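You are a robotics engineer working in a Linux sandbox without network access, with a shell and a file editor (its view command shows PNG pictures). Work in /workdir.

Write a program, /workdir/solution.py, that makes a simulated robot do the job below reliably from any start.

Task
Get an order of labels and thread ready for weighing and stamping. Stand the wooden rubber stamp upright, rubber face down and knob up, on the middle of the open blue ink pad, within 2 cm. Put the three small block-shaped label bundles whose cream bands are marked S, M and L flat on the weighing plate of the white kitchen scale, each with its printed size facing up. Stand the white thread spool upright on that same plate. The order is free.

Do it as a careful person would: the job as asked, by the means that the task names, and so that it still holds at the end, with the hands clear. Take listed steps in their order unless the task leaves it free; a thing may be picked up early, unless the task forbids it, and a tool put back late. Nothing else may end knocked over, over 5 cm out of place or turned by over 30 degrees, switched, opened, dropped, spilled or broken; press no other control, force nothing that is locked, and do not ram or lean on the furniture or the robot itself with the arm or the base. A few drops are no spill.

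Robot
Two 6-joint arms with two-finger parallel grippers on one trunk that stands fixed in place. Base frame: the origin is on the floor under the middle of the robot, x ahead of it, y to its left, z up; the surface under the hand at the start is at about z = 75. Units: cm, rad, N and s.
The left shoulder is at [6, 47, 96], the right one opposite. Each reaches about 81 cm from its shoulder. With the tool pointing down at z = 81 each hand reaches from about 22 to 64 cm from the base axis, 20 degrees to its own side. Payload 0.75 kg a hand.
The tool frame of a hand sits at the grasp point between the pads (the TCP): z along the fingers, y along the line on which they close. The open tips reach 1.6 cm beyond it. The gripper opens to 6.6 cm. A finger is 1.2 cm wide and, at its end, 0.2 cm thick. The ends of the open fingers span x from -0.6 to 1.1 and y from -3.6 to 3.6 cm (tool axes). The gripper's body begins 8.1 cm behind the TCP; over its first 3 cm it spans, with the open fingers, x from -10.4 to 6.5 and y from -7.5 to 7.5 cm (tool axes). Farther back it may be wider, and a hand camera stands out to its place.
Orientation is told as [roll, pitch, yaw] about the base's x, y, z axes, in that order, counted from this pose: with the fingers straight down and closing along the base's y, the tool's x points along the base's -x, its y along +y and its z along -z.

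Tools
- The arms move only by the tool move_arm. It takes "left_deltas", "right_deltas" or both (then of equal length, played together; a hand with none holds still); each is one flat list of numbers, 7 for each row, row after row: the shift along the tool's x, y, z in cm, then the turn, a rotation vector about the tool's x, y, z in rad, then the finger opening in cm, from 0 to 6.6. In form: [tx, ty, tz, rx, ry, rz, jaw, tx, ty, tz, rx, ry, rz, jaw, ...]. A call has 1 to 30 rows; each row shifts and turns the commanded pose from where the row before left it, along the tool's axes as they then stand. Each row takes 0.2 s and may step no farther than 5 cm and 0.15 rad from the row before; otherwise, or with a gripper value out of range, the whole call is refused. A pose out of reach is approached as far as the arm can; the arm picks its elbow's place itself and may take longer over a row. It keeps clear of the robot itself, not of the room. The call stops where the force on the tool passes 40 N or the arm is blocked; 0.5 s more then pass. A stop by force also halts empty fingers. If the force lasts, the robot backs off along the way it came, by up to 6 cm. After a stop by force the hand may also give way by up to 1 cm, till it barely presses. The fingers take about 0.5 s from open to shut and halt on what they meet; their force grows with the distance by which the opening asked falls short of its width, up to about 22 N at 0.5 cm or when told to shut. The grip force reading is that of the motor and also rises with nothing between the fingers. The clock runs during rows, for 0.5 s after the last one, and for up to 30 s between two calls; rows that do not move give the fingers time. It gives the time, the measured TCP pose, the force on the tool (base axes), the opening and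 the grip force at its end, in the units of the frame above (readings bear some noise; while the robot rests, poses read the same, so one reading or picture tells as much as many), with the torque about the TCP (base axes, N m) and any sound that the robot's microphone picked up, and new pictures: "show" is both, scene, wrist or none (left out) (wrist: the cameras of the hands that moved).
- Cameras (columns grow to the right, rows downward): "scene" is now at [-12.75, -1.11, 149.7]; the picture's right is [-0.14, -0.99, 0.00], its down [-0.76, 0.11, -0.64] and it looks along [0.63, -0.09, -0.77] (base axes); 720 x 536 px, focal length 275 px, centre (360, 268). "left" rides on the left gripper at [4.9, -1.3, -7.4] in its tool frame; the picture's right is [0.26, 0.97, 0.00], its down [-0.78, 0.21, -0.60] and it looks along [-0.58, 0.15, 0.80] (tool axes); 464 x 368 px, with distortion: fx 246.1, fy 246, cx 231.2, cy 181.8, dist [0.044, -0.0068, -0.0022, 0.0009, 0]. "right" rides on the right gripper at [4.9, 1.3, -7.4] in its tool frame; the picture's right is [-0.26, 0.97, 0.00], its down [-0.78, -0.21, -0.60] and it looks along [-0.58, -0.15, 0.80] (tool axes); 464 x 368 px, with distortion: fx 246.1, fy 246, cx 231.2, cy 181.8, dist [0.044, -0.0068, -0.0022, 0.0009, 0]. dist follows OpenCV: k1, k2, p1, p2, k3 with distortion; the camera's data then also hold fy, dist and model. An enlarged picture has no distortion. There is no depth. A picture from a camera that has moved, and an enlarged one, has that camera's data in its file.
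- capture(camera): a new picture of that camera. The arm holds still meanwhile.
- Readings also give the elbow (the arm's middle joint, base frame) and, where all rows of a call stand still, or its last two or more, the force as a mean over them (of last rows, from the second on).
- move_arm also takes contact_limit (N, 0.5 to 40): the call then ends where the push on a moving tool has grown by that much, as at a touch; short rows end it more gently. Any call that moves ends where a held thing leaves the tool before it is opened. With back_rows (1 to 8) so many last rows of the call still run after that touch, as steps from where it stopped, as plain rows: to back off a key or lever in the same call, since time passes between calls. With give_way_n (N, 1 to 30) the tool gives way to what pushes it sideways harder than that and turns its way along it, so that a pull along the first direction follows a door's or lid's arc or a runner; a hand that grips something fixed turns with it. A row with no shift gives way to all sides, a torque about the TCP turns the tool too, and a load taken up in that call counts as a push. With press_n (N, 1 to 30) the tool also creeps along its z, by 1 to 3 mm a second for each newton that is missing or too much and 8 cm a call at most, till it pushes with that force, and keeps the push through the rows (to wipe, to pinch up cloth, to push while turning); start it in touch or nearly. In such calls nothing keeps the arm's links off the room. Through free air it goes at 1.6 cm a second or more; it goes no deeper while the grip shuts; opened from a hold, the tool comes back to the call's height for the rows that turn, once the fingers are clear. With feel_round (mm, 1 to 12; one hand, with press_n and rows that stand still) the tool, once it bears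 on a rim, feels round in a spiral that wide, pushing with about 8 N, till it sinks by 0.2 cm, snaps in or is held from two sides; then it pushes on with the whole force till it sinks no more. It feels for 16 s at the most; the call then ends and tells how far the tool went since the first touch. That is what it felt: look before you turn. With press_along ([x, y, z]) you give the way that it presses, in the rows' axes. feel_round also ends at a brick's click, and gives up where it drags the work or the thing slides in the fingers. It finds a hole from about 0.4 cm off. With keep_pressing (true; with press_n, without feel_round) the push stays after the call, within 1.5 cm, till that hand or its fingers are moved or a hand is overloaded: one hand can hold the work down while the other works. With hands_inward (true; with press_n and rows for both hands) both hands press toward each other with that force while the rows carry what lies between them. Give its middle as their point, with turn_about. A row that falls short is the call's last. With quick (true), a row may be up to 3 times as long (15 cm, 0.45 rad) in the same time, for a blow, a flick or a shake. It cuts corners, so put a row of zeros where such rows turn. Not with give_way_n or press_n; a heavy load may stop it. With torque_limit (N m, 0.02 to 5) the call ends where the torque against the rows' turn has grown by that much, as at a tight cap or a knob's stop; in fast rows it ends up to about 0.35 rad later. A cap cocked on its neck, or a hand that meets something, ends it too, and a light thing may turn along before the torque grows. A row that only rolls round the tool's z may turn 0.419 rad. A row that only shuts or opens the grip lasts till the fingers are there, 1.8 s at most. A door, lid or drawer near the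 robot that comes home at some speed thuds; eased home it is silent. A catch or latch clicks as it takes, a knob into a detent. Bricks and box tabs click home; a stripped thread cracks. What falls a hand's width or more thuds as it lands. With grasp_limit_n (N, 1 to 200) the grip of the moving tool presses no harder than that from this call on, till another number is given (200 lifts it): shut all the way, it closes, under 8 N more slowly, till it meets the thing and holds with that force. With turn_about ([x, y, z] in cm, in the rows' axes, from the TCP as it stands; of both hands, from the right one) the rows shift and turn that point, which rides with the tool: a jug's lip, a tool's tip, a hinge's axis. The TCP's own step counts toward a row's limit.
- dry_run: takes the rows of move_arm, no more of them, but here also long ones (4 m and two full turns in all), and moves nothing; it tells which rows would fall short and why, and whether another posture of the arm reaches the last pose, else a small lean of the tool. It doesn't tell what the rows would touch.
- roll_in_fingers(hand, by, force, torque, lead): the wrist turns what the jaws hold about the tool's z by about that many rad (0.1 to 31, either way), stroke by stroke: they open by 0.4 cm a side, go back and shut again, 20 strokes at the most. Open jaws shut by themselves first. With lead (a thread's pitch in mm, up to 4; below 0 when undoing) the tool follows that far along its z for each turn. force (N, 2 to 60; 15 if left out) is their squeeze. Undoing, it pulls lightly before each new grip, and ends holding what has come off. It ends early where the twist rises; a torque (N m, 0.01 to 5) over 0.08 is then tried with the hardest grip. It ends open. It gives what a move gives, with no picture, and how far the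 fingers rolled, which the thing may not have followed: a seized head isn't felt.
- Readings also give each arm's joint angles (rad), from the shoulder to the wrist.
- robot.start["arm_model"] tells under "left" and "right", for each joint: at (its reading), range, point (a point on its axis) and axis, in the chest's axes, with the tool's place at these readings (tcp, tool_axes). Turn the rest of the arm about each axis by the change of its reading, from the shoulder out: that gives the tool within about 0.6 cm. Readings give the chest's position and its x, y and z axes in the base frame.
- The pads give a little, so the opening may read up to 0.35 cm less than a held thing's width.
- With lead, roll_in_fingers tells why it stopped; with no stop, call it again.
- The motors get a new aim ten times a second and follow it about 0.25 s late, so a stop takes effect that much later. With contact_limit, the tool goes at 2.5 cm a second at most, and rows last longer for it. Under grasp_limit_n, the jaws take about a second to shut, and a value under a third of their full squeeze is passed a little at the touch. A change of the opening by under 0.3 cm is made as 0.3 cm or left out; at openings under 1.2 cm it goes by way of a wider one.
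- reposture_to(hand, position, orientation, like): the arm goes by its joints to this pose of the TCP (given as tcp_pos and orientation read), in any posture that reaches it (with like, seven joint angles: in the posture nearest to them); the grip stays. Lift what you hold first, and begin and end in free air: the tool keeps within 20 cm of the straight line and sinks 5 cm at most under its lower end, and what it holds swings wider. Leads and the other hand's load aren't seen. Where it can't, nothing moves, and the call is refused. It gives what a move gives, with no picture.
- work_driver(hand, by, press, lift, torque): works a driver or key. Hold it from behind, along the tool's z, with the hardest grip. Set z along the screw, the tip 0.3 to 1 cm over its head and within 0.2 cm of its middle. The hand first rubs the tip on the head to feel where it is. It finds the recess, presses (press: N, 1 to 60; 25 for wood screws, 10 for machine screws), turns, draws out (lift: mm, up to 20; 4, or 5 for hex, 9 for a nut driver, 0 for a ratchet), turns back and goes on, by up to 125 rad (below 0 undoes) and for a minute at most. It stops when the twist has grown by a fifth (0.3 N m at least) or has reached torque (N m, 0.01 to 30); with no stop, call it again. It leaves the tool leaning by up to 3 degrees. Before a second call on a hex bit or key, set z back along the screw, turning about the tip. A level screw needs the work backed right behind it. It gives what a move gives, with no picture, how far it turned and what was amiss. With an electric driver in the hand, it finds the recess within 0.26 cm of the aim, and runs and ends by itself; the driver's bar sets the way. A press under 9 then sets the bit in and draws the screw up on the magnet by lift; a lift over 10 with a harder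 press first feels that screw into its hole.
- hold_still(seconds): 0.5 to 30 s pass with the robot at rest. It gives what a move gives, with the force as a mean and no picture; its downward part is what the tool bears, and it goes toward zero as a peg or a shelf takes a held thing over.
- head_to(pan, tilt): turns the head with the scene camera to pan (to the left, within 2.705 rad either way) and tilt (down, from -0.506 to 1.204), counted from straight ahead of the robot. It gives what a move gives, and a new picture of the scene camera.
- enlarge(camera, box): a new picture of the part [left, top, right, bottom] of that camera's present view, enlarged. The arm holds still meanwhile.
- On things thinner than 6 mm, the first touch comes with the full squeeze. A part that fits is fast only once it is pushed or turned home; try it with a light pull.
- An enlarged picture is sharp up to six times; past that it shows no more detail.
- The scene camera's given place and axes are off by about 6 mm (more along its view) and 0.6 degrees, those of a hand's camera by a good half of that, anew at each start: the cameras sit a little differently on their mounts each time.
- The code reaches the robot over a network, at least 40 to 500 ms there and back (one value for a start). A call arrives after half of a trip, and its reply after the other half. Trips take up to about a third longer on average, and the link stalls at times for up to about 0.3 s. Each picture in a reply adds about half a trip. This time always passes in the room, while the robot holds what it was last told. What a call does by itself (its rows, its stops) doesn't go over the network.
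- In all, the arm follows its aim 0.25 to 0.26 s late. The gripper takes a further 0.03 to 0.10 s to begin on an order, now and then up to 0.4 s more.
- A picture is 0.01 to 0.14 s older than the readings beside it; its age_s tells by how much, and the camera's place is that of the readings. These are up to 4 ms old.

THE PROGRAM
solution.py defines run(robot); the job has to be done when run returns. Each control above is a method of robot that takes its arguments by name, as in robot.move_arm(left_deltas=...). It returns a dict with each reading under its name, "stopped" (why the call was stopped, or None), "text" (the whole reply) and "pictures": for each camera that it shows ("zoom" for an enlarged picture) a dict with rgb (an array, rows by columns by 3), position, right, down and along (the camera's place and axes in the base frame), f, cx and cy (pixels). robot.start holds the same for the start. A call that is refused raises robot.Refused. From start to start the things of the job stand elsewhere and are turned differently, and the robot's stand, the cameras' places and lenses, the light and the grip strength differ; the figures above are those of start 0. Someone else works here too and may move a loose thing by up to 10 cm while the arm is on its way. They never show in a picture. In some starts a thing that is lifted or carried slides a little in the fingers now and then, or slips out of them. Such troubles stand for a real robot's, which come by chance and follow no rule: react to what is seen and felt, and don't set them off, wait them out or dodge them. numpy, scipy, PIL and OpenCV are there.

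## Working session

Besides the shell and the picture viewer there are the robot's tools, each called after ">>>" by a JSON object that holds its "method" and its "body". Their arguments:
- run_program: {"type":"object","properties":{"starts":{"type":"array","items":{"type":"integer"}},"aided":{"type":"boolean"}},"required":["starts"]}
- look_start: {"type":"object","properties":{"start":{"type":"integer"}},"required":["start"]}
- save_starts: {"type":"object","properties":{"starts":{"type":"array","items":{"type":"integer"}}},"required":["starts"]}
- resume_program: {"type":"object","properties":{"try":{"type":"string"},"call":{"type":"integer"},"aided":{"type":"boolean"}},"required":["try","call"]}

Start 0 reads:
time_s: 0.0
left_tcp_pos: [27.88, 8.08, 105.58]
left_orientation: [0.012, 0.005, -0.002]
left_contact_force: [-0.4, -0.3, -0.8]
left_torque: [-0.01, -0.02, -0.03]
left_finger_gap: 6.59
left_gripper_force: 0.1
left_joint angles: [1.059, 0.318, 0.0, 1.155, 0.0, 1.681, 1.058]
left_elbow: [13.41, 33.89, 122.59]
right_tcp_pos: [35.96, -21.41, 104.68]
right_orientation: [-0.009, 0.007, 0.0]
right_contact_force: [-0.3, 0.3, 0.3]
right_torque: [0.03, -0.04, 0.02]
right_finger_gap: 6.59
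right_gripper_force: 0.0
right_joint angles: [0.709, 0.124, 0.0, 1.459, -0.002, 1.571, 0.707]
right_elbow: [13.3, -40.7, 125.0]
chest position: [-0.01, 0.01, 96.0]
chest axes: [[1.0, -0.0002, 0.0], [0.0002, 1.0, 0.0], [0.0, 0.0, 1.0]]
head pan, tilt: [-0.14, 0.881]
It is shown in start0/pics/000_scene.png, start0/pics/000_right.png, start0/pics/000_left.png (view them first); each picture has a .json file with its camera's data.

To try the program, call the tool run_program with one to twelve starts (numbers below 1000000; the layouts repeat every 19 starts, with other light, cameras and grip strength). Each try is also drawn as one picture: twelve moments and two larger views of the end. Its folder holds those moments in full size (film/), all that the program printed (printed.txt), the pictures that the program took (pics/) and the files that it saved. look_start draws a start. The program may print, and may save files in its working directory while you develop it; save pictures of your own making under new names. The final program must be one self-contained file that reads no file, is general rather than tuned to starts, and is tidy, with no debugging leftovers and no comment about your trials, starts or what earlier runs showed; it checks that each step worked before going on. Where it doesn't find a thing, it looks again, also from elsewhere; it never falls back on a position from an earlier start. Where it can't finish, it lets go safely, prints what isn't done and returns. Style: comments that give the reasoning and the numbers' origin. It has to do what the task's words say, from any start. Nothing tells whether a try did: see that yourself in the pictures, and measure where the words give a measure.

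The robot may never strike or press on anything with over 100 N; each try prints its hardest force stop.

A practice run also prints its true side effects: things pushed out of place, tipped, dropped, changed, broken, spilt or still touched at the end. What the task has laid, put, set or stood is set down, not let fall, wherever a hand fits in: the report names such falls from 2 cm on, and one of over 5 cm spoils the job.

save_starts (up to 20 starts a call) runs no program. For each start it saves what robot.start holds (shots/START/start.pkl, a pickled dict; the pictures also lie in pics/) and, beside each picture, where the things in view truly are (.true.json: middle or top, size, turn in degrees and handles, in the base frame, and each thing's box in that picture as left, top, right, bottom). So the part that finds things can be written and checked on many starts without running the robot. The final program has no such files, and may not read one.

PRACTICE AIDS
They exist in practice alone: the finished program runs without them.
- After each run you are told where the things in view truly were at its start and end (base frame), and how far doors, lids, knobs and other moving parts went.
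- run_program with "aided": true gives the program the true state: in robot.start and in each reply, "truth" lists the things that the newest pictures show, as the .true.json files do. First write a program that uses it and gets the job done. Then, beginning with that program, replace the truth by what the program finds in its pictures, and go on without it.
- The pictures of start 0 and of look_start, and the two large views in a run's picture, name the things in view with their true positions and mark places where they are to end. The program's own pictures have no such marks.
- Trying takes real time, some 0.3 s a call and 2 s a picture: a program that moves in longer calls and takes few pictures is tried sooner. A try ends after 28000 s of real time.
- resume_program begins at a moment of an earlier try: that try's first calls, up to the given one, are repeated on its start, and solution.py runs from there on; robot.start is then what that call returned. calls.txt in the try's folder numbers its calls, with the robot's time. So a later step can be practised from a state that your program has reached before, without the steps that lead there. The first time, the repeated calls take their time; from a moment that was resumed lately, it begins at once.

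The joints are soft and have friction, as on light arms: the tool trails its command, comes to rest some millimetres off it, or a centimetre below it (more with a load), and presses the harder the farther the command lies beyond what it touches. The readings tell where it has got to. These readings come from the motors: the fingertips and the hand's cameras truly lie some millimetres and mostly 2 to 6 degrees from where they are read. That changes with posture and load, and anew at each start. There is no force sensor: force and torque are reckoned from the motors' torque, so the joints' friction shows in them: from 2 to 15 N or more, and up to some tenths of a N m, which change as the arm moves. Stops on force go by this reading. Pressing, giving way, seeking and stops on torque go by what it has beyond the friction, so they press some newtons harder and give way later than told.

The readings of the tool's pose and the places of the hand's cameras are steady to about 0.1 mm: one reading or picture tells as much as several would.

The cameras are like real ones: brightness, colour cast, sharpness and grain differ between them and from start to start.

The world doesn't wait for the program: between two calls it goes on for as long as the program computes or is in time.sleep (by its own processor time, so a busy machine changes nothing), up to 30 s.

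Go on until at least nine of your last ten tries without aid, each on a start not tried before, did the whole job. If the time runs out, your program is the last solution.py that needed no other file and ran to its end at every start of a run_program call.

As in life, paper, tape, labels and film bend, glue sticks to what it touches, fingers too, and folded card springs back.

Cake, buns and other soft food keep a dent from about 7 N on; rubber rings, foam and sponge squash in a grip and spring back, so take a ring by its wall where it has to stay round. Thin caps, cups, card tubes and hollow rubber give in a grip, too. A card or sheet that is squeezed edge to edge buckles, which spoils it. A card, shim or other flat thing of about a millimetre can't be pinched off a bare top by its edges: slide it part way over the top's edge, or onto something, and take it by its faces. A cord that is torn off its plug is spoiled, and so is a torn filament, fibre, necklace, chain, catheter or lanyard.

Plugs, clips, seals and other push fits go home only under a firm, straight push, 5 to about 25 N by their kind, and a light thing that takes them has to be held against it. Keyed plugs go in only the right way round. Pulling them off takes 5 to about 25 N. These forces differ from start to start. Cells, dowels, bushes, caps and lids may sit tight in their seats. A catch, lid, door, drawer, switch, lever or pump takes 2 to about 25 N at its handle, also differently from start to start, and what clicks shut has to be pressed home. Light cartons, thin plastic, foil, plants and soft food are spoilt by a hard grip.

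```bash
cd /workdir; ls -laR . | head -50; cat start0/pics/*.json; nproc; free -g; python3 -c "import cv2, scipy, numpy, sys; print(cv2.__version__, scipy.__version__, numpy.__version__, sys.version)"; pip list 2>/dev/null
```

```text
.:
total 16
drwxr-xr-x  4 agent agent 4096 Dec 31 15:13 .
drwxr-xr-x 22 root  root  4096 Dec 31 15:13 ..
drwxr-xr-x  2 agent agent 4096 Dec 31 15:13 pics
drwxr-xr-x  3 agent agent 4096 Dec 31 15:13 start0

./pics:
total 8
drwxr-xr-x 2 agent agent 4096 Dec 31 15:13 .
drwxr-xr-x 4 agent agent 4096 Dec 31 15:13 ..

./start0:
total 12
drwxr-xr-x 3 agent agent 4096 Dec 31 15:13 .
drwxr-xr-x 4 agent agent 4096 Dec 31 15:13 ..
drwxr-xr-x 2 agent agent 4096 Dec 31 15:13 pics

./start0/pics:
total 1048
drwxr-xr-x 2 agent agent   4096 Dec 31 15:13 .
drwxr-xr-x 3 agent agent   4096 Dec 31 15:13 ..
-rw-r--r-- 1 agent agent    273 Jan  1  1970 000_left.json
-rw-r--r-- 1 agent agent 223860 Jan  1  1970 000_left.png
-rw-r--r-- 1 agent agent    276 Jan  1  1970 000_right.json
-rw-r--r-- 1 agent agent 228089 Jan  1  1970 000_right.png
-rw-r--r-- 1 agent agent    195 Jan  1  1970 000_scene.json
-rw-r--r-- 1 agent agent 595145 Jan  1  1970 000_scene.png
{"position": [23.11, 6.74, 112.97], "right": [-0.2531, 0.9673, 0.0145], "down": [0.7787, 0.1949, 0.5964], "along": [0.5741, 0.1623, -0.8026], "f": 246.1, "cx": 231.2, "cy": 181.8, "fy": 246.0, "dist": [0.044, -0.0068, -0.0022, 0.0009, 0], "model": "radial", "age_s": 0.045}{"position": [31.14, -20.06, 112.1], "right": [0.2567, 0.9664, -0.0085], "down": [0.7788, -0.2017, 0.5939], "along": [0.5723, -0.1591, -0.8045], "f": 246.1, "cx": 231.2, "cy": 181.8, "fy": 246.0, "dist": [0.044, -0.0068, -0.0022, 0.0009, 0], "model": "radial", "age_s": 0.048}{"position": [-12.75, -1.11, 149.7], "right": [-0.1387, -0.9903, 0.0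], "down": [-0.7636, 0.107, -0.6367], "along": [0.6306, -0.0883, -0.7711], "f": 274.8, "cx": 360.0, "cy": 268.0, "age_s": 0.05}2
               total        used        free      shared  buff/cache   available
Mem:               3           0           3           0           0           3
Swap:              0           0           0
4.12.0 1.16.1 2.3.5 3.13.15 (main, Aug  5 2026, 12:25:43) [GCC 15.3.0]
```

View /workdir/start0/pics/000_scene.png

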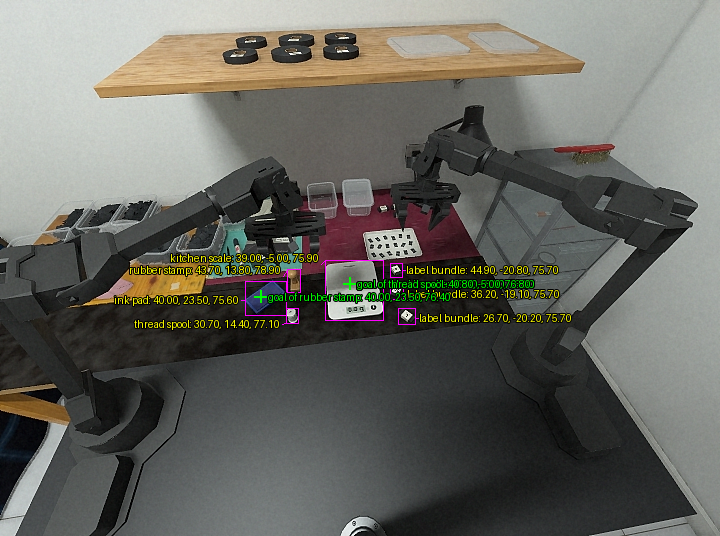

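View /workdir/start0/pics/000_right.png

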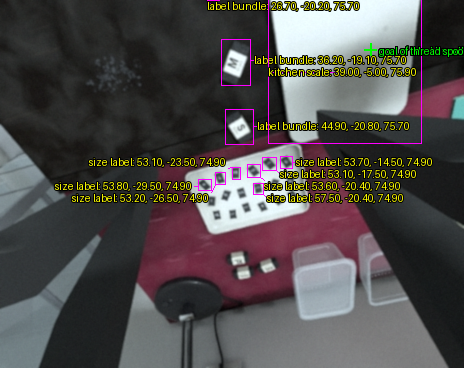

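View /workdir/start0/pics/000_left.png

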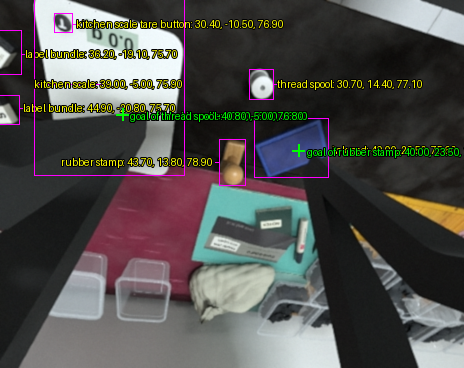

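>>> {"method": "save_starts", "body": {"starts": [0,1,2,3,4,5,6,7,8,9,10,11,12,13,14,15,16,17,18]}}

```text
shots/0: start.pkl, pics/000_scene.true.json, pics/000_right.true.json, pics/000_left.true.json
shots/1: start.pkl, pics/000_scene.true.json, pics/000_right.true.json, pics/000_left.true.json
shots/2: start.pkl, pics/000_scene.true.json, pics/000_right.true.json, pics/000_left.true.json
shots/3: start.pkl, pics/000_scene.true.json, pics/000_right.true.json, pics/000_left.true.json
shots/4: start.pkl, pics/000_scene.true.json, pics/000_right.true.json, pics/000_left.true.json
shots/5: start.pkl, pics/000_scene.true.json, pics/000_right.true.json, pics/000_left.true.json
shots/6: start.pkl, pics/000_scene.true.json, pics/000_right.true.json, pics/000_left.true.json
shots/7: start.pkl, pics/000_scene.true.json, pics/000_right.true.json, pics/000_left.true.json
shots/8: start.pkl, pics/000_scene.true.json, pics/000_right.true.json, pics/000_left.true.json
shots/9: start.pkl, pics/000_scene.true.json, pics/000_right.true.json, pics/000_left.true.json
shots/10: start.pkl, pics/000_scene.true.json, pics/000_right.true.json, pics/000_left.true.json
shots/11: start.pkl, pics/000_scene.true.json, pics/000_right.true.json, pics/000_left.true.json
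shots/12: start.pkl, pics/000_scene.true.json, pics/000_right.true.json, pics/000_left.true.json
shots/13: start.pkl, pics/000_scene.true.json, pics/000_right.true.json, pics/000_left.true.json
shots/14: start.pkl, pics/000_scene.true.json, pics/000_right.true.json, pics/000_left.true.json
shots/15: start.pkl, pics/000_scene.true.json, pics/000_right.true.json, pics/000_left.true.json
shots/16: start.pkl, pics/000_scene.true.json, pics/000_right.true.json, pics/000_left.true.json
shots/17: start.pkl, pics/000_scene.true.json, pics/000_right.true.json, pics/000_left.true.json
shots/18: start.pkl, pics/000_scene.true.json, pics/000_right.true.json, pics/000_left.true.json
```

```bash
cd /workdir; ls -la shots/0 shots/0/pics; cat shots/0/pics/000_scene.true.json; echo; cat shots/0/pics/000_right.true.json; echo; python3 -c "
import pickle
d=pickle.load(open('shots/0/start.pkl','rb'))
for k,v in d.items():
    if k=='pictures':
        for c,p in v.items():
            print(c,{a:(b if a!='rgb' else b.shape) for a,b in p.items()})
    else: print(repr(k),repr(v))
"
```

```text
shots/0:
total 2148
drwxr-xr-x  3 agent agent    4096 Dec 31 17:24 .
drwxr-xr-x 21 agent agent    4096 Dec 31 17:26 ..
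drwxr-xr-x  2 agent agent    4096 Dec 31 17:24 pics
-rw-r--r--  1 agent agent 2187236 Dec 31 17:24 start.pkl

shots/0/pics:
total 1064
drwxr-xr-x 2 agent agent   4096 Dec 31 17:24 .
drwxr-xr-x 3 agent agent   4096 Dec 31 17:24 ..
-rw-r--r-- 1 agent agent    273 Jan  1  1970 000_left.json
-rw-r--r-- 1 agent agent 216930 Jan  1  1970 000_left.png
-rw-r--r-- 1 agent agent   2388 Jan  1  1970 000_left.true.json
-rw-r--r-- 1 agent agent    276 Jan  1  1970 000_right.json
-rw-r--r-- 1 agent agent 219131 Jan  1  1970 000_right.png
-rw-r--r-- 1 agent agent   2514 Jan  1  1970 000_right.true.json
-rw-r--r-- 1 agent agent    195 Jan  1  1970 000_scene.json
-rw-r--r-- 1 agent agent 617685 Jan  1  1970 000_scene.png
-rw-r--r-- 1 agent agent   2403 Jan  1  1970 000_scene.true.json
{"time_s": 0.0, "things": [{"name": "rubber stamp", "centre": [43.7, 13.8, 78.9], "size": [6.2, 3.2, 7.8], "yaw": 0.0, "tilt": 0, "foot_top_z": [75.0, 82.8], "handles": [[43.7, 13.8, 81.1]], "box": [287, 269, 300, 292]}, {"name": "ink pad", "centre": [40.0, 23.5, 75.6], "size": [11.0, 7.2, 1.2], "yaw": 129.0, "tilt": 0, "foot_top_z": [75.0, 76.1], "box": [245, 281, 286, 315]}, {"name": "label bundle", "centre": [44.9, -20.8, 75.7], "size": [4.8, 2.2, 1.4], "yaw": 15.0, "tilt": 0, "foot_top_z": [75.0, 76.3], "box": [390, 263, 402, 277]}, {"name": "kitchen scale pan", "top": [40.8, -5.0, 76.8], "size": [14.6, 14.0], "yaw": -90.0}, {"name": "label bundle", "centre": [36.2, -19.1, 75.7], "size": [4.8, 2.2, 1.4], "yaw": 143.0, "tilt": 0, "foot_top_z": [75.0, 76.3], "box": [390, 284, 403, 299]}, {"name": "label bundle", "centre": [26.7, -20.2, 75.7], "size": [4.8, 2.2, 1.4], "yaw": 40.0, "tilt": 0, "foot_top_z": [75.0, 76.3], "box": [398, 308, 415, 324]}, {"name": "thread spool", "centre": [30.7, 14.4, 77.1], "size":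 [2.8, 2.8, 4.3], "yaw": 78.0, "tilt": 0, "foot_top_z": [75.0, 79.3], "box": [286, 308, 298, 323]}, {"name": "kitchen scale tare button", "centre": [30.4, -10.5, 76.9], "handles": [[30.4, -10.5, 77.1]], "moves": "slides", "axis": [0.0, 0.0, -1.0], "now": -0.0, "shut_open": [0.0, 0.2]}, {"name": "kitchen scale", "centre": [39.0, -5.0, 75.9], "size": [17.0, 22.0, 1.8], "yaw": -90.0, "tilt": 0, "foot_top_z": [75.0, 76.8], "box": [325, 260, 383, 320]}, {"name": "size label", "centre": [53.1, -23.5, 74.9], "size": [2.2, 1.4, 0.1], "yaw": -16.0, "tilt": 0, "foot_top_z": [74.9, 75.0]}, {"name": "size label", "centre": [53.1, -17.5, 74.9], "size": [2.2, 1.4, 0.1], "yaw": 26.0, "tilt": 0, "foot_top_z": [74.9, 75.0]}, {"name": "size label", "centre": [53.6, -20.4, 74.9], "size": [2.2, 1.4, 0.1], "yaw": 21.0, "tilt": 0, "foot_top_z": [74.9, 75.0]}, {"name": "size label", "centre": [53.2, -26.5, 74.9], "size": [2.2, 1.4, 0.1], "yaw": 0.0, "tilt": 0, "foot_top_z": [74.9, 75.0]}, {"name": "size label", "centre": [53.7, -14.5, 74.9], "size": [2.2, 1.4, 0.1], "yaw": 19.0, "tilt": 0, "foot_top_z": [74.9, 75.0]}, {"name": "size label", "centre": [53.8, -29.5, 74.9], "size": [2.2, 1.4, 0.1], "yaw": 20.0, "tilt": 0, "foot_top_z": [74.9, 75.0]}, {"name": "size label", "centre": [57.5, -20.4, 74.9], "size": [2.2, 1.4, 0.1], "yaw": -2.0, "tilt": 0, "foot_top_z": [74.9, 75.0]}]}
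{"time_s": 0.0, "things": [{"name": "rubber stamp", "centre": [43.7, 13.8, 78.9], "size": [6.2, 3.2, 7.8], "yaw": 0.0, "tilt": 0, "foot_top_z": [75.0, 82.8], "handles": [[43.7, 13.8, 81.1]]}, {"name": "ink pad", "centre": [40.0, 23.5, 75.6], "size": [11.0, 7.2, 1.2], "yaw": 129.0, "tilt": 0, "foot_top_z": [75.0, 76.1]}, {"name": "label bundle", "centre": [44.9, -20.8, 75.7], "size": [4.8, 2.2, 1.4], "yaw": 15.0, "tilt": 0, "foot_top_z": [75.0, 76.3], "box": [225, 109, 253, 144]}, {"name": "kitchen scale pan", "top": [40.8, -5.0, 76.8], "size": [14.6, 14.0], "yaw": -90.0}, {"name": "label bundle", "centre": [36.2, -19.1, 75.7], "size": [4.8, 2.2, 1.4], "yaw": 143.0, "tilt": 0, "foot_top_z": [75.0, 76.3], "box": [221, 39, 250, 85]}, {"name": "label bundle", "centre": [26.7, -20.2, 75.7], "size": [4.8, 2.2, 1.4], "yaw": 40.0, "tilt": 0, "foot_top_z": [75.0, 76.3], "box": [207, -7, 219, 0]}, {"name": "thread spool", "centre": [30.7, 14.4, 77.1], "size": [2.8, 2.8, 4.3], "yaw": 78.0, "tilt": 0, "foot_top_z": [75.0, 79.3]}, {"name": "kitchen scale tare button", "centre": [30.4, -10.5, 76.9], "handles": [[30.4, -10.5, 77.1]], "moves": "slides", "axis": [0.0, 0.0, -1.0], "now": -0.0, "shut_open": [0.0, 0.2]}, {"name": "kitchen scale", "centre": [39.0, -5.0, 75.9], "size": [17.0, 22.0, 1.8], "yaw": -90.0, "tilt": 0, "foot_top_z": [75.0, 76.8], "box": [268, -10, 421, 143]}, {"name": "size label", "centre": [53.1, -23.5, 74.9], "size": [2.2, 1.4, 0.1], "yaw": -16.0, "tilt": 0, "foot_top_z": [74.9, 75.0], "box": [232, 167, 240, 179]}, {"name": "size label", "centre": [53.1, -17.5, 74.9], "size": [2.2, 1.4, 0.1], "yaw": 26.0, "tilt": 0, "foot_top_z": [74.9, 75.0], "box": [262, 157, 276, 170]}, {"name": "size label", "centre": [53.6, -20.4, 74.9], "size": [2.2, 1.4, 0.1], "yaw": 21.0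, "tilt": 0, "foot_top_z": [74.9, 75.0], "box": [247, 164, 260, 177]}, {"name": "size label", "centre": [53.2, -26.5, 74.9], "size": [2.2, 1.4, 0.1], "yaw": 0.0, "tilt": 0, "foot_top_z": [74.9, 75.0], "box": [215, 172, 225, 184]}, {"name": "size label", "centre": [53.7, -14.5, 74.9], "size": [2.2, 1.4, 0.1], "yaw": 19.0, "tilt": 0, "foot_top_z": [74.9, 75.0], "box": [280, 156, 292, 168]}, {"name": "size label", "centre": [53.8, -29.5, 74.9], "size": [2.2, 1.4, 0.1], "yaw": 20.0, "tilt": 0, "foot_top_z": [74.9, 75.0], "box": [198, 179, 211, 190]}, {"name": "size label", "centre": [57.5, -20.4, 74.9], "size": [2.2, 1.4, 0.1], "yaw": -2.0, "tilt": 0, "foot_top_z": [74.9, 75.0], "box": [253, 183, 263, 194]}]}
'stopped' None
'text' 'time_s: 0.0\nleft_tcp_pos: [27.88, 8.08, 105.58]\nleft_orientation: [0.012, 0.005, -0.002]\nleft_contact_force: [-0.4, -0.3, -0.8]\nleft_torque: [-0.01, -0.02, -0.03]\nleft_finger_gap: 6.59\nleft_gripper_force: 0.1\nleft_joint angles: [1.059, 0.318, 0.0, 1.155, 0.0, 1.681, 1.058]\nleft_elbow: [13.41, 33.89, 122.59]\nright_tcp_pos: [35.96, -21.41, 104.68]\nright_orientation: [-0.009, 0.007, 0.0]\nright_contact_force: [-0.3, 0.3, 0.3]\nright_torque: [0.03, -0.04, 0.02]\nright_finger_gap: 6.59\nright_gripper_force: 0.0\nright_joint angles: [0.709, 0.124, 0.0, 1.459, -0.002, 1.571, 0.707]\nright_elbow: [13.3, -40.7, 125.0]\nchest position: [-0.01, 0.01, 96.0]\nchest axes: [[1.0, -0.0002, 0.0], [0.0002, 1.0, 0.0], [0.0, 0.0, 1.0]]\nhead pan, tilt: [-0.14, 0.881]'
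'time_s' 0.0
'left_tcp_pos' [27.88, 8.08, 105.58]
'left_orientation' [0.012, 0.005, -0.002]
'left_contact_force' [-0.4, -0.3, -0.8]
'left_torque' [-0.01, -0.02, -0.03]
'left_finger_gap' 6.59
'left_gripper_force' 0.1
'left_joint angles' [1.059, 0.318, 0.0, 1.155, 0.0, 1.681, 1.058]
'left_elbow' [13.41, 33.89, 122.59]
'right_tcp_pos' [35.96, -21.41, 104.68]
'right_orientation' [-0.009, 0.007, 0.0]
'right_contact_force' [-0.3, 0.3, 0.3]
'right_torque' [0.03, -0.04, 0.02]
'right_finger_gap' 6.59
'right_gripper_force' 0.0
'right_joint angles' [0.709, 0.124, 0.0, 1.459, -0.002, 1.571, 0.707]
'right_elbow' [13.3, -40.7, 125.0]
'chest position' [-0.01, 0.01, 96.0]
'chest axes' [[1.0, -0.0002, 0.0], [0.0002, 1.0, 0.0], [0.0, 0.0, 1.0]]
'head pan, tilt' [-0.14, 0.881]
scene {'position': array([-12.75,  -1.11, 149.7 ]), 'right': array([-0.1387, -0.9903,  0.    ]), 'down': array([-0.7636,  0.107 , -0.6367]), 'along': array([ 0.6306, -0.0883, -0.7711]), 'f': 274.8, 'cx': 360.0, 'cy': 268.0, 'age_s': 0.05, 'rgb': (536, 720, 3)}
right {'position': array([ 31.14, -20.06, 112.1 ]), 'right': array([ 0.2567,  0.9664, -0.0085]), 'down': array([ 0.7788, -0.2017,  0.5939]), 'along': array([ 0.5723, -0.1591, -0.8045]), 'f': 246.1, 'cx': 231.2, 'cy': 181.8, 'fy': 246.0, 'dist': array([ 0.044 , -0.0068, -0.0022,  0.0009,  0.    ]), 'model': 'radial', 'age_s': 0.048, 'rgb': (368, 464, 3)}
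left {'position': array([ 23.11,   6.74, 112.97]), 'right': array([-0.2531,  0.9673,  0.0145]), 'down': array([0.7787, 0.1949, 0.5964]), 'along': array([ 0.5741,  0.1623, -0.8026]), 'f': 246.1, 'cx': 231.2, 'cy': 181.8, 'fy': 246.0, 'dist': array([ 0.044 , -0.0068, -0.0022,  0.0009,  0.    ]), 'model': 'radial', 'age_s': 0.045, 'rgb': (368, 464, 3)}
'arm_model' {'left': {'at': [1.05924, 0.318, 0.0, 1.15611, -0.00087, 1.68093, 1.05715], 'range': [[-3.05433, 3.05433], [-1.81514, 1.22173], [0.0, 0.0], [0.03491, 3.10669], [-3.05433, 3.05433], [-1.8326, 2.19911], [-3.05433, 3.05433]], 'point': [[6.0, 47.0, -4.81], [6.0, 47.0, 0.0], [6.0, 47.0, 0.0], [13.36, 33.89, 26.63], [23.11, 16.53, 28.56], [27.98, 7.85, 29.53], [27.92, 7.98, 19.06]], 'axis': [[0.0, 0.0, -1.0], [0.872, 0.4895, 0.0], [0.0, 0.0, 0.0], [0.872, 0.4895, 0.0], [-0.4873, 0.8679, -0.0965], [0.8719, 0.4896, 0.0008], [0.0059, -0.0122, 0.9999]], 'slides': [False, False, False, False, False, False, False], 'tcp': [27.87, 8.1, 9.56], 'tool_axes': [[-1.0, 0.0012, 0.0051], [0.0013, 0.9999, 0.0122], [-0.0051, 0.0122, -0.9999]]}, 'right': {'at': [0.70808, 0.12444, 0.0, 1.4584, -0.00192, 1.57027, 0.70668], 'range': [[-3.05433, 3.05433], [-1.81514, 1.22173], [0.0, 0.0], [0.03491, 3.10669], [-3.05433, 3.05433], [-1.8326, 2.19911], [-3.05433, 3.05433]], 'point': [[6.0, -47.0, -4.8], [6.0, -47.0, 0.0], [6.0, -47.0, 0.0], [13.32, -40.73, 29.03], [28.51, -27.73, 28.79], [36.1, -21.22, 28.67], [36.02, -21.32, 18.19]], 'axis': [[0.0, 0.0, 1.0], [-0.6504, 0.7596, 0.0], [0.0, 0.0, 0.0], [-0.6504, 0.7596, 0.0], [0.7595, 0.6504, -0.012], [-0.6504, 0.7596, -0.0019], [-0.0075, -0.0089, -0.9999]], 'slides': [False, False, False, False, False, False, False], 'tcp': [35.96, -21.4, 8.69], 'tool_axes': [[-1.0, -0.0006, 0.0067], [-0.0007, 1.0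, -0.0089], [-0.0067, -0.0089, -0.9999]]}}
```

```bash
cd /workdir; python3 -c "
import json,pickle
for s in range(19):
    d=pickle.load(open(f'shots/{s}/start.pkl','rb'))
    t=json.load(open(f'shots/{s}/pics/000_scene.true.json'))
    print('START',s,d['left_tcp_pos'],d['right_tcp_pos'],d['head pan, tilt'],d['chest position'],d['pictures']['scene']['position'],d['pictures']['scene']['f'], d['arm_model']['left']['point'][1])
    for th in t['things']:
        if th['name']=='size label': continue
        print('   ',th['name'],th.get('centre',th.get('top')),th.get('size'),th.get('yaw'),th.get('tilt'),th.get('foot_top_z'))
"
```

```text
START 0 [27.88, 8.08, 105.58] [35.96, -21.41, 104.68] [-0.14, 0.881] [-0.01, 0.01, 96.0] [-12.75  -1.11 149.7 ] 274.8 [6.0, 47.0, 0.0]
    rubber stamp [43.7, 13.8, 78.9] [6.2, 3.2, 7.8] 0.0 0 [75.0, 82.8]
    ink pad [40.0, 23.5, 75.6] [11.0, 7.2, 1.2] 129.0 0 [75.0, 76.1]
    label bundle [44.9, -20.8, 75.7] [4.8, 2.2, 1.4] 15.0 0 [75.0, 76.3]
    kitchen scale pan [40.8, -5.0, 76.8] [14.6, 14.0] -90.0 None None
    label bundle [36.2, -19.1, 75.7] [4.8, 2.2, 1.4] 143.0 0 [75.0, 76.3]
    label bundle [26.7, -20.2, 75.7] [4.8, 2.2, 1.4] 40.0 0 [75.0, 76.3]
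    thread spool [30.7, 14.4, 77.1] [2.8, 2.8, 4.3] 78.0 0 [75.0, 79.3]
    kitchen scale tare button [30.4, -10.5, 76.9] None None None None
    kitchen scale [39.0, -5.0, 75.9] [17.0, 22.0, 1.8] -90.0 0 [75.0, 76.8]
START 1 [34.99, 5.19, 99.69] [35.7, -21.83, 101.62] [-0.11, 0.78] [-0.0, -0.01, 95.99] [-12.18  -0.94 150.54] 283.1 [6.0, 47.0, 0.0]
    rubber stamp [49.9, 3.7, 78.9] [6.2, 3.2, 7.8] 0.0 0 [75.0, 82.8]
    ink pad [42.1, 20.6, 75.6] [11.0, 7.2, 1.2] -5.0 0 [75.0, 76.1]
    label bundle [40.6, -28.9, 75.7] [4.8, 2.2, 1.4] -113.0 0 [75.0, 76.3]
    kitchen scale pan [50.8, -10.0, 76.8] [14.6, 14.0] -90.0 None None
    label bundle [35.0, -23.4, 75.7] [4.8, 2.2, 1.4] -97.0 0 [75.0, 76.3]
    label bundle [52.7, -35.7, 75.7] [4.8, 2.2, 1.4] 71.0 0 [75.0, 76.3]
    thread spool [51.8, 9.3, 77.1] [2.8, 2.8, 4.3] 3.0 0 [75.0, 79.3]
    kitchen scale tare button [40.4, -15.5, 76.9] None None None None
    kitchen scale [49.0, -10.0, 75.9] [17.0, 22.0, 1.8] -90.0 0 [75.0, 76.8]
START 2 [35.32, 2.81, 100.94] [43.09, -27.3, 101.82] [-0.11, 0.963] [-0.01, 0.01, 95.99] [-13.21  -0.83 149.06] 322.0 [6.0, 47.0, 0.0]
    rubber stamp [35.2, 15.1, 78.9] [6.2, 3.2, 7.8] 0.0 0 [75.0, 82.8]
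    ink pad [47.1, 8.9, 75.6] [11.0, 7.2, 1.2] -54.0 0 [75.0, 76.1]
    label bundle [50.0, -24.5, 75.7] [4.8, 2.2, 1.4] -145.0 0 [75.0, 76.3]
    kitchen scale pan [45.8, -10.0, 76.8] [14.6, 14.0] -90.0 None None
    label bundle [31.3, -31.2, 75.7] [4.8, 2.2, 1.4] -64.0 0 [75.0, 76.3]
    label bundle [41.2, -35.0, 75.7] [4.8, 2.2, 1.4] 172.0 0 [75.0, 76.3]
    thread spool [29.0, 2.8, 77.1] [2.8, 2.8, 4.3] -15.0 0 [75.0, 79.3]
    kitchen scale tare button [35.4, -15.5, 76.9] None None None None
    kitchen scale [44.0, -10.0, 75.9] [17.0, 22.0, 1.8] -90.0 0 [75.0, 76.8]
START 3 [32.32, 14.53, 104.43] [27.78, -8.32, 106.06] [0.267, 1.047] [0.01, -0.03, 96.01] [-13.98   1.84 148.46] 345.1 [6.0, 47.0, 0.0]
    rubber stamp [43.8, 16.8, 78.9] [6.2, 3.2, 7.8] 0.0 0 [75.0, 82.8]
    ink pad [45.0, 39.9, 75.6] [11.0, 7.2, 1.2] -65.0 0 [75.0, 76.1]
    label bundle [33.3, -18.9, 75.7] [4.8, 2.2, 1.4] 101.0 0 [75.0, 76.3]
    kitchen scale pan [45.8, 0.0, 76.8] [14.6, 14.0] -90.0 None None
    label bundle [40.2, -16.6, 75.7] [4.8, 2.2, 1.4] -149.0 0 [75.0, 76.3]
    label bundle [44.6, -22.4, 75.7] [4.8, 2.2, 1.4] -151.0 0 [75.0, 76.3]
    thread spool [31.5, 11.8, 77.1] [2.8, 2.8, 4.3] -167.0 0 [75.0, 79.3]
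    kitchen scale tare button [35.4, -5.5, 76.9] None None None None
    kitchen scale [44.0, 0.0, 75.9] [17.0, 22.0, 1.8] -90.0 0 [75.0, 76.8]
START 4 [43.38, 25.69, 100.57] [34.02, -9.88, 103.02] [0.19, 0.771] [-0.0, 0.01, 95.99] [-12.24   1.63 150.6 ] 340.3 [6.0, 47.0, 0.0]
    rubber stamp [40.0, 19.3, 78.9] [6.2, 3.2, 7.8] 0.0 0 [75.0, 82.8]
    ink pad [48.4, 38.4, 75.6] [11.0, 7.2, 1.2] -174.0 0 [75.0, 76.1]
    label bundle [54.2, -23.7, 75.7] [4.8, 2.2, 1.4] -30.0 0 [75.0, 76.3]
    kitchen scale pan [50.8, 0.0, 76.8] [14.6, 14.0] -90.0 None None
    label bundle [43.6, -17.1, 75.7] [4.8, 2.2, 1.4] 80.0 0 [75.0, 76.3]
    label bundle [37.2, -29.8, 75.7] [4.8, 2.2, 1.4] -135.0 0 [75.0, 76.3]
    thread spool [47.2, 29.0, 77.1] [2.8, 2.8, 4.3] -163.0 0 [75.0, 79.3]
    kitchen scale tare button [40.4, -5.5, 76.9] None None None None
    kitchen scale [49.0, 0.0, 75.9] [17.0, 22.0, 1.8] -90.0 0 [75.0, 76.8]
    notebook [68.5, 32.3, 75.4] [10.5, 7.5, 0.8] -158.0 0 [75.0, 75.8]
    marker [70.6, 39.5, 75.9] [1.6, 1.6, 12.5] -70.0 89 [74.7, 77.0]
    pen [68.7, 43.0, 75.3] [13.9, 0.8, 0.7] 14.0 0 [75.0, 75.7]
    ledger [72.6, 33.4, 74.7] [33.0, 23.5, 0.5] -90.0 0 [74.5, 75.0]
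    plastic mailer [74.7, 28.7, 75.3] None None None None
START 5 [27.78, 8.46, 107.25] [38.06, -17.31, 96.91] [0.009, 0.843] [-0.0, -0.01, 95.99] [-1.246e+01  7.000e-02  1.500e+02] 374.3 [6.0, 47.0, 0.0]
    rubber stamp [41.5, 17.0, 78.9] [6.2, 3.2, 7.8] 0.0 0 [75.0, 82.8]
    ink pad [47.6, 32.7, 75.6] [11.0, 7.2, 1.2] 18.0 0 [75.0, 76.1]
    label bundle [38.9, -22.0, 75.7] [4.8, 2.2, 1.4] 21.0 0 [75.0, 76.3]
    kitchen scale pan [50.8, -5.0, 76.8] [14.6, 14.0] -90.0 None None
    label bundle [50.8, -29.8, 75.7] [4.8, 2.2, 1.4] -113.0 0 [75.0, 76.3]
    label bundle [41.9, -31.8, 75.7] [4.8, 2.2, 1.4] 153.0 0 [75.0, 76.3]
    thread spool [38.2, 25.6, 77.1] [2.8, 2.8, 4.3] -92.0 0 [75.0, 79.3]
    kitchen scale tare button [40.4, -10.5, 76.9] None None None None
    kitchen scale [49.0, -5.0, 75.9] [17.0, 22.0, 1.8] -90.0 0 [75.0, 76.8]
START 6 [27.48, 9.45, 107.32] [36.46, -20.56, 99.92] [-0.143, 0.773] [-0.02, 0.0, 96.01] [-12.18  -1.22 150.6 ] 326.8 [6.0, 47.0, 0.0]
    rubber stamp [49.7, 26.9, 78.9] [6.2, 3.2, 7.8] 0.0 0 [75.0, 82.8]
    ink pad [35.2, 25.1, 75.6] [11.0, 7.2, 1.2] -177.0 0 [75.0, 76.1]
    label bundle [44.3, -15.7, 75.7] [4.8, 2.2, 1.4] 10.0 0 [75.0, 76.3]
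    kitchen scale pan [45.8, 0.0, 76.8] [14.6, 14.0] -90.0 None None
    label bundle [31.8, -25.9, 75.7] [4.8, 2.2, 1.4] 120.0 0 [75.0, 76.3]
    label bundle [42.4, -34.9, 75.7] [4.8, 2.2, 1.4] -103.0 0 [75.0, 76.3]
    thread spool [38.5, 15.8, 77.1] [2.8, 2.8, 4.3] 76.0 0 [75.0, 79.3]
    kitchen scale tare button [35.4, -5.5, 76.9] None None None None
    kitchen scale [44.0, 0.0, 75.9] [17.0, 22.0, 1.8] -90.0 0 [75.0, 76.8]
START 7 [34.53, 7.57, 97.07] [46.36, -37.73, 100.54] [-0.127, 0.979] [0.01, 0.0, 95.99] [-13.34  -0.94 148.94] 328.4 [6.0, 47.0, 0.0]
    rubber stamp [50.1, 13.8, 78.9] [6.2, 3.2, 7.8] 0.0 0 [75.0, 82.8]
    ink pad [48.5, 29.5, 75.6] [11.0, 7.2, 1.2] -99.0 0 [75.0, 76.1]
    label bundle [35.4, -30.7, 75.7] [4.8, 2.2, 1.4] 130.0 0 [75.0, 76.3]
    kitchen scale pan [45.8, -10.0, 76.8] [14.6, 14.0] -90.0 None None
    label bundle [29.9, -26.8, 75.7] [4.8, 2.2, 1.4] 90.0 0 [75.0, 76.3]
    label bundle [46.9, -42.1, 75.7] [4.8, 2.2, 1.4] 158.0 0 [75.0, 76.3]
    thread spool [28.8, -3.9, 77.1] [2.8, 2.8, 4.3] 167.0 0 [75.0, 79.3]
    kitchen scale [44.0, -10.0, 75.9] [17.0, 22.0, 1.8] -90.0 0 [75.0, 76.8]
    kitchen scale tare button [35.4, -15.5, 76.9] None None None None
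    sorting tray [62.5, -27.0, 75.3] [20.0, 15.0, 1.6] -90.0 0 [74.5, 76.1]
START 8 [28.59, 5.04, 106.89] [36.29, -20.8, 104.9] [0.173, 0.833] [0.0, -0.0, 96.02] [-12.52   1.43 150.1 ] 300.9 [6.0, 47.0, 0.0]
    rubber stamp [37.3, 15.6, 78.9] [6.2, 3.2, 7.8] 0.0 0 [75.0, 82.8]
    ink pad [35.5, 29.0, 75.6] [11.0, 7.2, 1.2] 160.0 0 [75.0, 76.1]
    label bundle [44.2, -29.6, 75.7] [4.8, 2.2, 1.4] 155.0 0 [75.0, 76.3]
    kitchen scale pan [40.8, -10.0, 76.8] [14.6, 14.0] -90.0 None None
    label bundle [27.2, -29.1, 75.7] [4.8, 2.2, 1.4] -11.0 0 [75.0, 76.3]
    label bundle [27.9, -35.1, 75.7] [4.8, 2.2, 1.4] -126.0 0 [75.0, 76.3]
    thread spool [24.5, 20.5, 77.1] [2.8, 2.8, 4.3] 163.0 0 [75.0, 79.3]
    kitchen scale tare button [30.4, -15.5, 76.9] None None None None
    kitchen scale [39.0, -10.0, 75.9] [17.0, 22.0, 1.8] -90.0 0 [75.0, 76.8]
START 9 [34.6, 7.53, 101.32] [40.32, -27.84, 100.5] [0.105, 0.881] [-0.01, 0.0, 96.03] [-12.71   0.85 149.7 ] 272.6 [6.0, 47.0, 0.0]
    rubber stamp [52.7, 8.2, 78.9] [6.2, 3.2, 7.8] 0.0 0 [75.0, 82.8]
    ink pad [47.7, 20.5, 75.6] [11.0, 7.2, 1.2] -34.0 0 [75.0, 76.1]
    label bundle [54.0, -36.7, 75.7] [4.8, 2.2, 1.4] 119.0 0 [75.0, 76.3]
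    kitchen scale pan [50.8, -10.0, 76.8] [14.6, 14.0] -90.0 None None
    label bundle [41.0, -33.1, 75.7] [4.8, 2.2, 1.4] 106.0 0 [75.0, 76.3]
    label bundle [50.0, -30.7, 75.7] [4.8, 2.2, 1.4] 154.0 0 [75.0, 76.3]
    thread spool [42.5, 2.4, 77.1] [2.8, 2.8, 4.3] 172.0 0 [75.0, 79.3]
    kitchen scale tare button [40.4, -15.5, 76.9] None None None None
    kitchen scale [49.0, -10.0, 75.9] [17.0, 22.0, 1.8] -90.0 0 [75.0, 76.8]
START 10 [34.34, 8.67, 97.93] [32.01, -15.07, 101.81] [0.03, 0.773] [0.01, 0.01, 96.01] [-12.1    0.25 150.6 ] 354.3 [6.0, 47.0, 0.0]
    rubber stamp [50.2, 20.8, 78.9] [6.2, 3.2, 7.8] 0.0 0 [75.0, 82.8]
    ink pad [32.6, 19.7, 75.6] [11.0, 7.2, 1.2] 22.0 0 [75.0, 76.1]
    label bundle [45.4, -20.0, 75.7] [4.8, 2.2, 1.4] -97.0 0 [75.0, 76.3]
    kitchen scale pan [45.8, -5.0, 76.8] [14.6, 14.0] -90.0 None None
    label bundle [36.4, -24.3, 75.7] [4.8, 2.2, 1.4] -27.0 0 [75.0, 76.3]
    label bundle [28.3, -27.9, 75.7] [4.8, 2.2, 1.4] -143.0 0 [75.0, 76.3]
    thread spool [30.8, 10.7, 77.1] [2.8, 2.8, 4.3] -102.0 0 [75.0, 79.3]
    kitchen scale tare button [35.4, -10.5, 76.9] None None None None
    kitchen scale [44.0, -5.0, 75.9] [17.0, 22.0, 1.8] -90.0 0 [75.0, 76.8]
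START 11 [33.72, 10.85, 103.44] [31.37, -16.48, 104.5] [0.25, 0.929] [0.01, -0.0, 95.99] [-13.19   1.91 149.31] 300.3 [6.0, 47.0, 0.0]
    rubber stamp [44.7, 14.2, 78.9] [6.2, 3.2, 7.8] 0.0 0 [75.0, 82.8]
    ink pad [44.4, 32.4, 75.6] [11.0, 7.2, 1.2] -6.0 0 [75.0, 76.1]
    label bundle [37.7, -32.6, 75.7] [4.8, 2.2, 1.4] -12.0 0 [75.0, 76.3]
    kitchen scale pan [40.8, -5.0, 76.8] [14.6, 14.0] -90.0 None None
    label bundle [32.0, -21.3, 75.7] [4.8, 2.2, 1.4] 107.0 0 [75.0, 76.3]
    label bundle [43.4, -19.4, 75.7] [4.8, 2.2, 1.4] -74.0 0 [75.0, 76.3]
    thread spool [23.0, 20.2, 77.1] [2.8, 2.8, 4.3] 128.0 0 [75.0, 79.3]
    kitchen scale tare button [30.4, -10.5, 76.9] None None None None
    kitchen scale [39.0, -5.0, 75.9] [17.0, 22.0, 1.8] -90.0 0 [75.0, 76.8]
START 12 [37.53, 65.29, 104.26] [35.45, -22.2, 99.23] [0.101, 0.792] [-0.0, 0.0, 96.0] [-12.23   0.87 150.43] 362.2 [6.0, 47.0, 0.0]
    rubber stamp [48.7, 2.9, 78.9] [6.2, 3.2, 7.8] 0.0 0 [75.0, 82.8]
    ink pad [37.2, 18.4, 75.6] [11.0, 7.2, 1.2] -80.0 0 [75.0, 76.1]
    label bundle [46.4, -34.8, 75.7] [4.8, 2.2, 1.4] 128.0 0 [75.0, 76.3]
    kitchen scale pan [45.8, -10.0, 76.8] [14.6, 14.0] -90.0 None None
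    label bundle [39.9, -25.4, 75.7] [4.8, 2.2, 1.4] 119.0 0 [75.0, 76.3]
    label bundle [34.3, -23.4, 75.7] [4.8, 2.2, 1.4] 85.0 0 [75.0, 76.3]
    thread spool [27.8, 9.1, 77.1] [2.8, 2.8, 4.3] -90.0 0 [75.0, 79.3]
    kitchen scale tare button [35.4, -15.5, 76.9] None None None None
    kitchen scale [44.0, -10.0, 75.9] [17.0, 22.0, 1.8] -90.0 0 [75.0, 76.8]
    pink rag [57.0, 70.7, 75.2] None None None None
START 13 [33.5, 11.61, 101.64] [34.23, -24.09, 104.03] [0.082, 1.059] [0.01, -0.0, 95.99] [-13.85   0.58 148.37] 348.4 [6.0, 47.0, 0.0]
    rubber stamp [30.2, 7.9, 78.9] [6.2, 3.2, 7.8] 0.0 0 [75.0, 82.8]
    ink pad [43.8, 17.1, 75.6] [11.0, 7.2, 1.2] -93.0 0 [75.0, 76.1]
    label bundle [35.6, -20.9, 75.7] [4.8, 2.2, 1.4] -179.0 0 [75.0, 76.3]
    kitchen scale pan [40.8, -5.0, 76.8] [14.6, 14.0] -90.0 None None
    label bundle [28.0, -28.6, 75.7] [4.8, 2.2, 1.4] -66.0 0 [75.0, 76.3]
    label bundle [44.9, -22.3, 75.7] [4.8, 2.2, 1.4] -71.0 0 [75.0, 76.3]
    thread spool [21.7, 10.2, 77.1] [2.8, 2.8, 4.3] -144.0 0 [75.0, 79.3]
    kitchen scale tare button [30.4, -10.5, 76.9] None None None None
    kitchen scale [39.0, -5.0, 75.9] [17.0, 22.0, 1.8] -90.0 0 [75.0, 76.8]
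START 14 [28.92, 1.88, 105.63] [43.36, -32.92, 98.04] [-0.326, 1.131] [0.02, -0.0, 96.0] [-14.68  -2.03 147.89] 323.1 [6.0, 47.0, 0.0]
    rubber stamp [43.9, 7.9, 78.9] [6.2, 3.2, 7.8] 0.0 0 [75.0, 82.8]
    ink pad [45.9, 20.1, 75.6] [11.0, 7.2, 1.2] -96.0 0 [75.0, 76.1]
    label bundle [47.2, -26.5, 75.7] [4.8, 2.2, 1.4] 169.0 0 [75.0, 76.3]
    kitchen scale pan [45.8, -10.0, 76.8] [14.6, 14.0] -90.0 None None
    label bundle [32.9, -24.9, 75.7] [4.8, 2.2, 1.4] -72.0 0 [75.0, 76.3]
    label bundle [35.1, -35.0, 75.7] [4.8, 2.2, 1.4] -46.0 0 [75.0, 76.3]
    thread spool [28.3, -0.8, 77.1] [2.8, 2.8, 4.3] 93.0 0 [75.0, 79.3]
    kitchen scale tare button [35.4, -15.5, 76.9] None None None None
    sorting tray [62.5, -27.0, 75.3] [20.0, 15.0, 1.6] -90.0 0 [74.5, 76.1]
START 15 [33.87, 10.38, 98.41] [40.99, -20.67, 96.75] [0.035, 0.892] [-0.03, -0.02, 96.01] [-12.74   0.27 149.61] 345.2 [6.0, 47.0, 0.0]
    rubber stamp [44.2, 8.8, 78.9] [6.2, 3.2, 7.8] 0.0 0 [75.0, 82.8]
    ink pad [35.9, 24.1, 75.6] [11.0, 7.2, 1.2] 152.0 0 [75.0, 76.1]
    label bundle [39.0, -27.4, 75.7] [4.8, 2.2, 1.4] -135.0 0 [75.0, 76.3]
    kitchen scale pan [45.8, -5.0, 76.8] [14.6, 14.0] -90.0 None None
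    label bundle [27.5, -13.8, 75.7] [4.8, 2.2, 1.4] -82.0 0 [75.0, 76.3]
    label bundle [30.2, -24.0, 75.7] [4.8, 2.2, 1.4] 57.0 0 [75.0, 76.3]
    thread spool [47.8, 19.7, 77.1] [2.8, 2.8, 4.3] -94.0 0 [75.0, 79.3]
    kitchen scale tare button [35.4, -10.5, 76.9] None None None None
    kitchen scale [44.0, -5.0, 75.9] [17.0, 22.0, 1.8] -90.0 0 [75.0, 76.8]
START 16 [34.98, 5.69, 101.39] [35.69, -21.9, 105.73] [-0.136, 1.042] [0.0, 0.0, 96.0] [-13.77  -0.95 148.49] 319.7 [6.0, 47.0, 0.0]
    rubber stamp [44.6, 5.3, 78.9] [6.2, 3.2, 7.8] 0.0 0 [75.0, 82.8]
    ink pad [48.2, 17.1, 75.6] [11.0, 7.2, 1.2] -9.0 0 [75.0, 76.1]
    label bundle [43.6, -30.2, 75.7] [4.8, 2.2, 1.4] 91.0 0 [75.0, 76.3]
    kitchen scale pan [45.8, -10.0, 76.8] [14.6, 14.0] -90.0 None None
    label bundle [36.3, -36.0, 75.7] [4.8, 2.2, 1.4] 53.0 0 [75.0, 76.3]
    label bundle [34.2, -23.8, 75.7] [4.8, 2.2, 1.4] 10.0 0 [75.0, 76.3]
    thread spool [33.2, 20.1, 77.1] [2.8, 2.8, 4.3] 131.0 0 [75.0, 79.3]
    kitchen scale tare button [35.4, -15.5, 76.9] None None None None
    kitchen scale [44.0, -10.0, 75.9] [17.0, 22.0, 1.8] -90.0 0 [75.0, 76.8]
START 17 [33.72, 11.08, 103.22] [37.45, -18.57, 98.26] [0.115, 1.04] [-0.0, -0.0, 95.98] [-13.74   0.81 148.5 ] 300.9 [6.0, 47.0, 0.0]
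    rubber stamp [43.2, 2.5, 78.9] [6.2, 3.2, 7.8] 0.0 0 [75.0, 82.8]
    ink pad [52.1, 27.9, 75.6] [11.0, 7.2, 1.2] 166.0 0 [75.0, 76.1]
    label bundle [55.3, -28.2, 75.7] [4.8, 2.2, 1.4] -140.0 0 [75.0, 76.3]
    kitchen scale pan [50.8, -10.0, 76.8] [14.6, 14.0] -90.0 None None
    label bundle [35.9, -30.8, 75.7] [4.8, 2.2, 1.4] 47.0 0 [75.0, 76.3]
    label bundle [37.7, -23.9, 75.7] [4.8, 2.2, 1.4] -14.0 0 [75.0, 76.3]
    thread spool [41.3, 18.9, 77.1] [2.8, 2.8, 4.3] 144.0 0 [75.0, 79.3]
    kitchen scale tare button [40.4, -15.5, 76.9] None None None None
    kitchen scale [49.0, -10.0, 75.9] [17.0, 22.0, 1.8] -90.0 0 [75.0, 76.8]
START 18 [39.19, 14.73, 97.53] [40.05, -27.47, 106.42] [0.009, 0.908] [0.01, -0.01, 96.01] [-1.2820e+01  8.0000e-02  1.4949e+02] 368.7 [6.0, 47.0, 0.0]
    rubber stamp [40.9, 17.7, 78.9] [6.2, 3.2, 7.8] 0.0 0 [75.0, 82.8]
    ink pad [45.9, 30.0, 75.6] [11.0, 7.2, 1.2] -175.0 0 [75.0, 76.1]
    label bundle [50.5, -32.8, 75.7] [4.8, 2.2, 1.4] -142.0 0 [75.0, 76.3]
    kitchen scale pan [45.8, -10.0, 76.8] [14.6, 14.0] -90.0 None None
    label bundle [34.2, -34.8, 75.7] [4.8, 2.2, 1.4] -52.0 0 [75.0, 76.3]
    label bundle [41.2, -23.1, 75.7] [4.8, 2.2, 1.4] -128.0 0 [75.0, 76.3]
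    thread spool [47.6, 14.4, 77.1] [2.8, 2.8, 4.3] 95.0 0 [75.0, 79.3]
    kitchen scale tare button [35.4, -15.5, 76.9] None None None None
    kitchen scale [44.0, -10.0, 75.9] [17.0, 22.0, 1.8] -90.0 0 [75.0, 76.8]
    notebook [63.5, 22.3, 75.4] [10.5, 7.5, 0.8] -158.0 0 [75.0, 75.8]
    marker [65.6, 29.5, 75.9] [1.6, 1.6, 12.5] -70.0 89 [74.7, 77.0]
    pen [63.7, 33.0, 75.3] [13.9, 0.8, 0.7] 14.0 0 [75.0, 75.7]
```

```bash
cd /workdir; mkdir -p work; python3 -c "
from PIL import Image
for k,rng in enumerate([range(0,6),range(6,12),range(12,19)]):
    W=Image.new('RGB',(720*3,536*((len(rng)+2)//3)))
    for i,s in enumerate(rng):
        W.paste(Image.open(f'shots/{s}/pics/000_scene.png'),(720*(i%3),536*(i//3)))
    W.save(f'work/scenes{k}.png')
"
```

```text
(no output)
```

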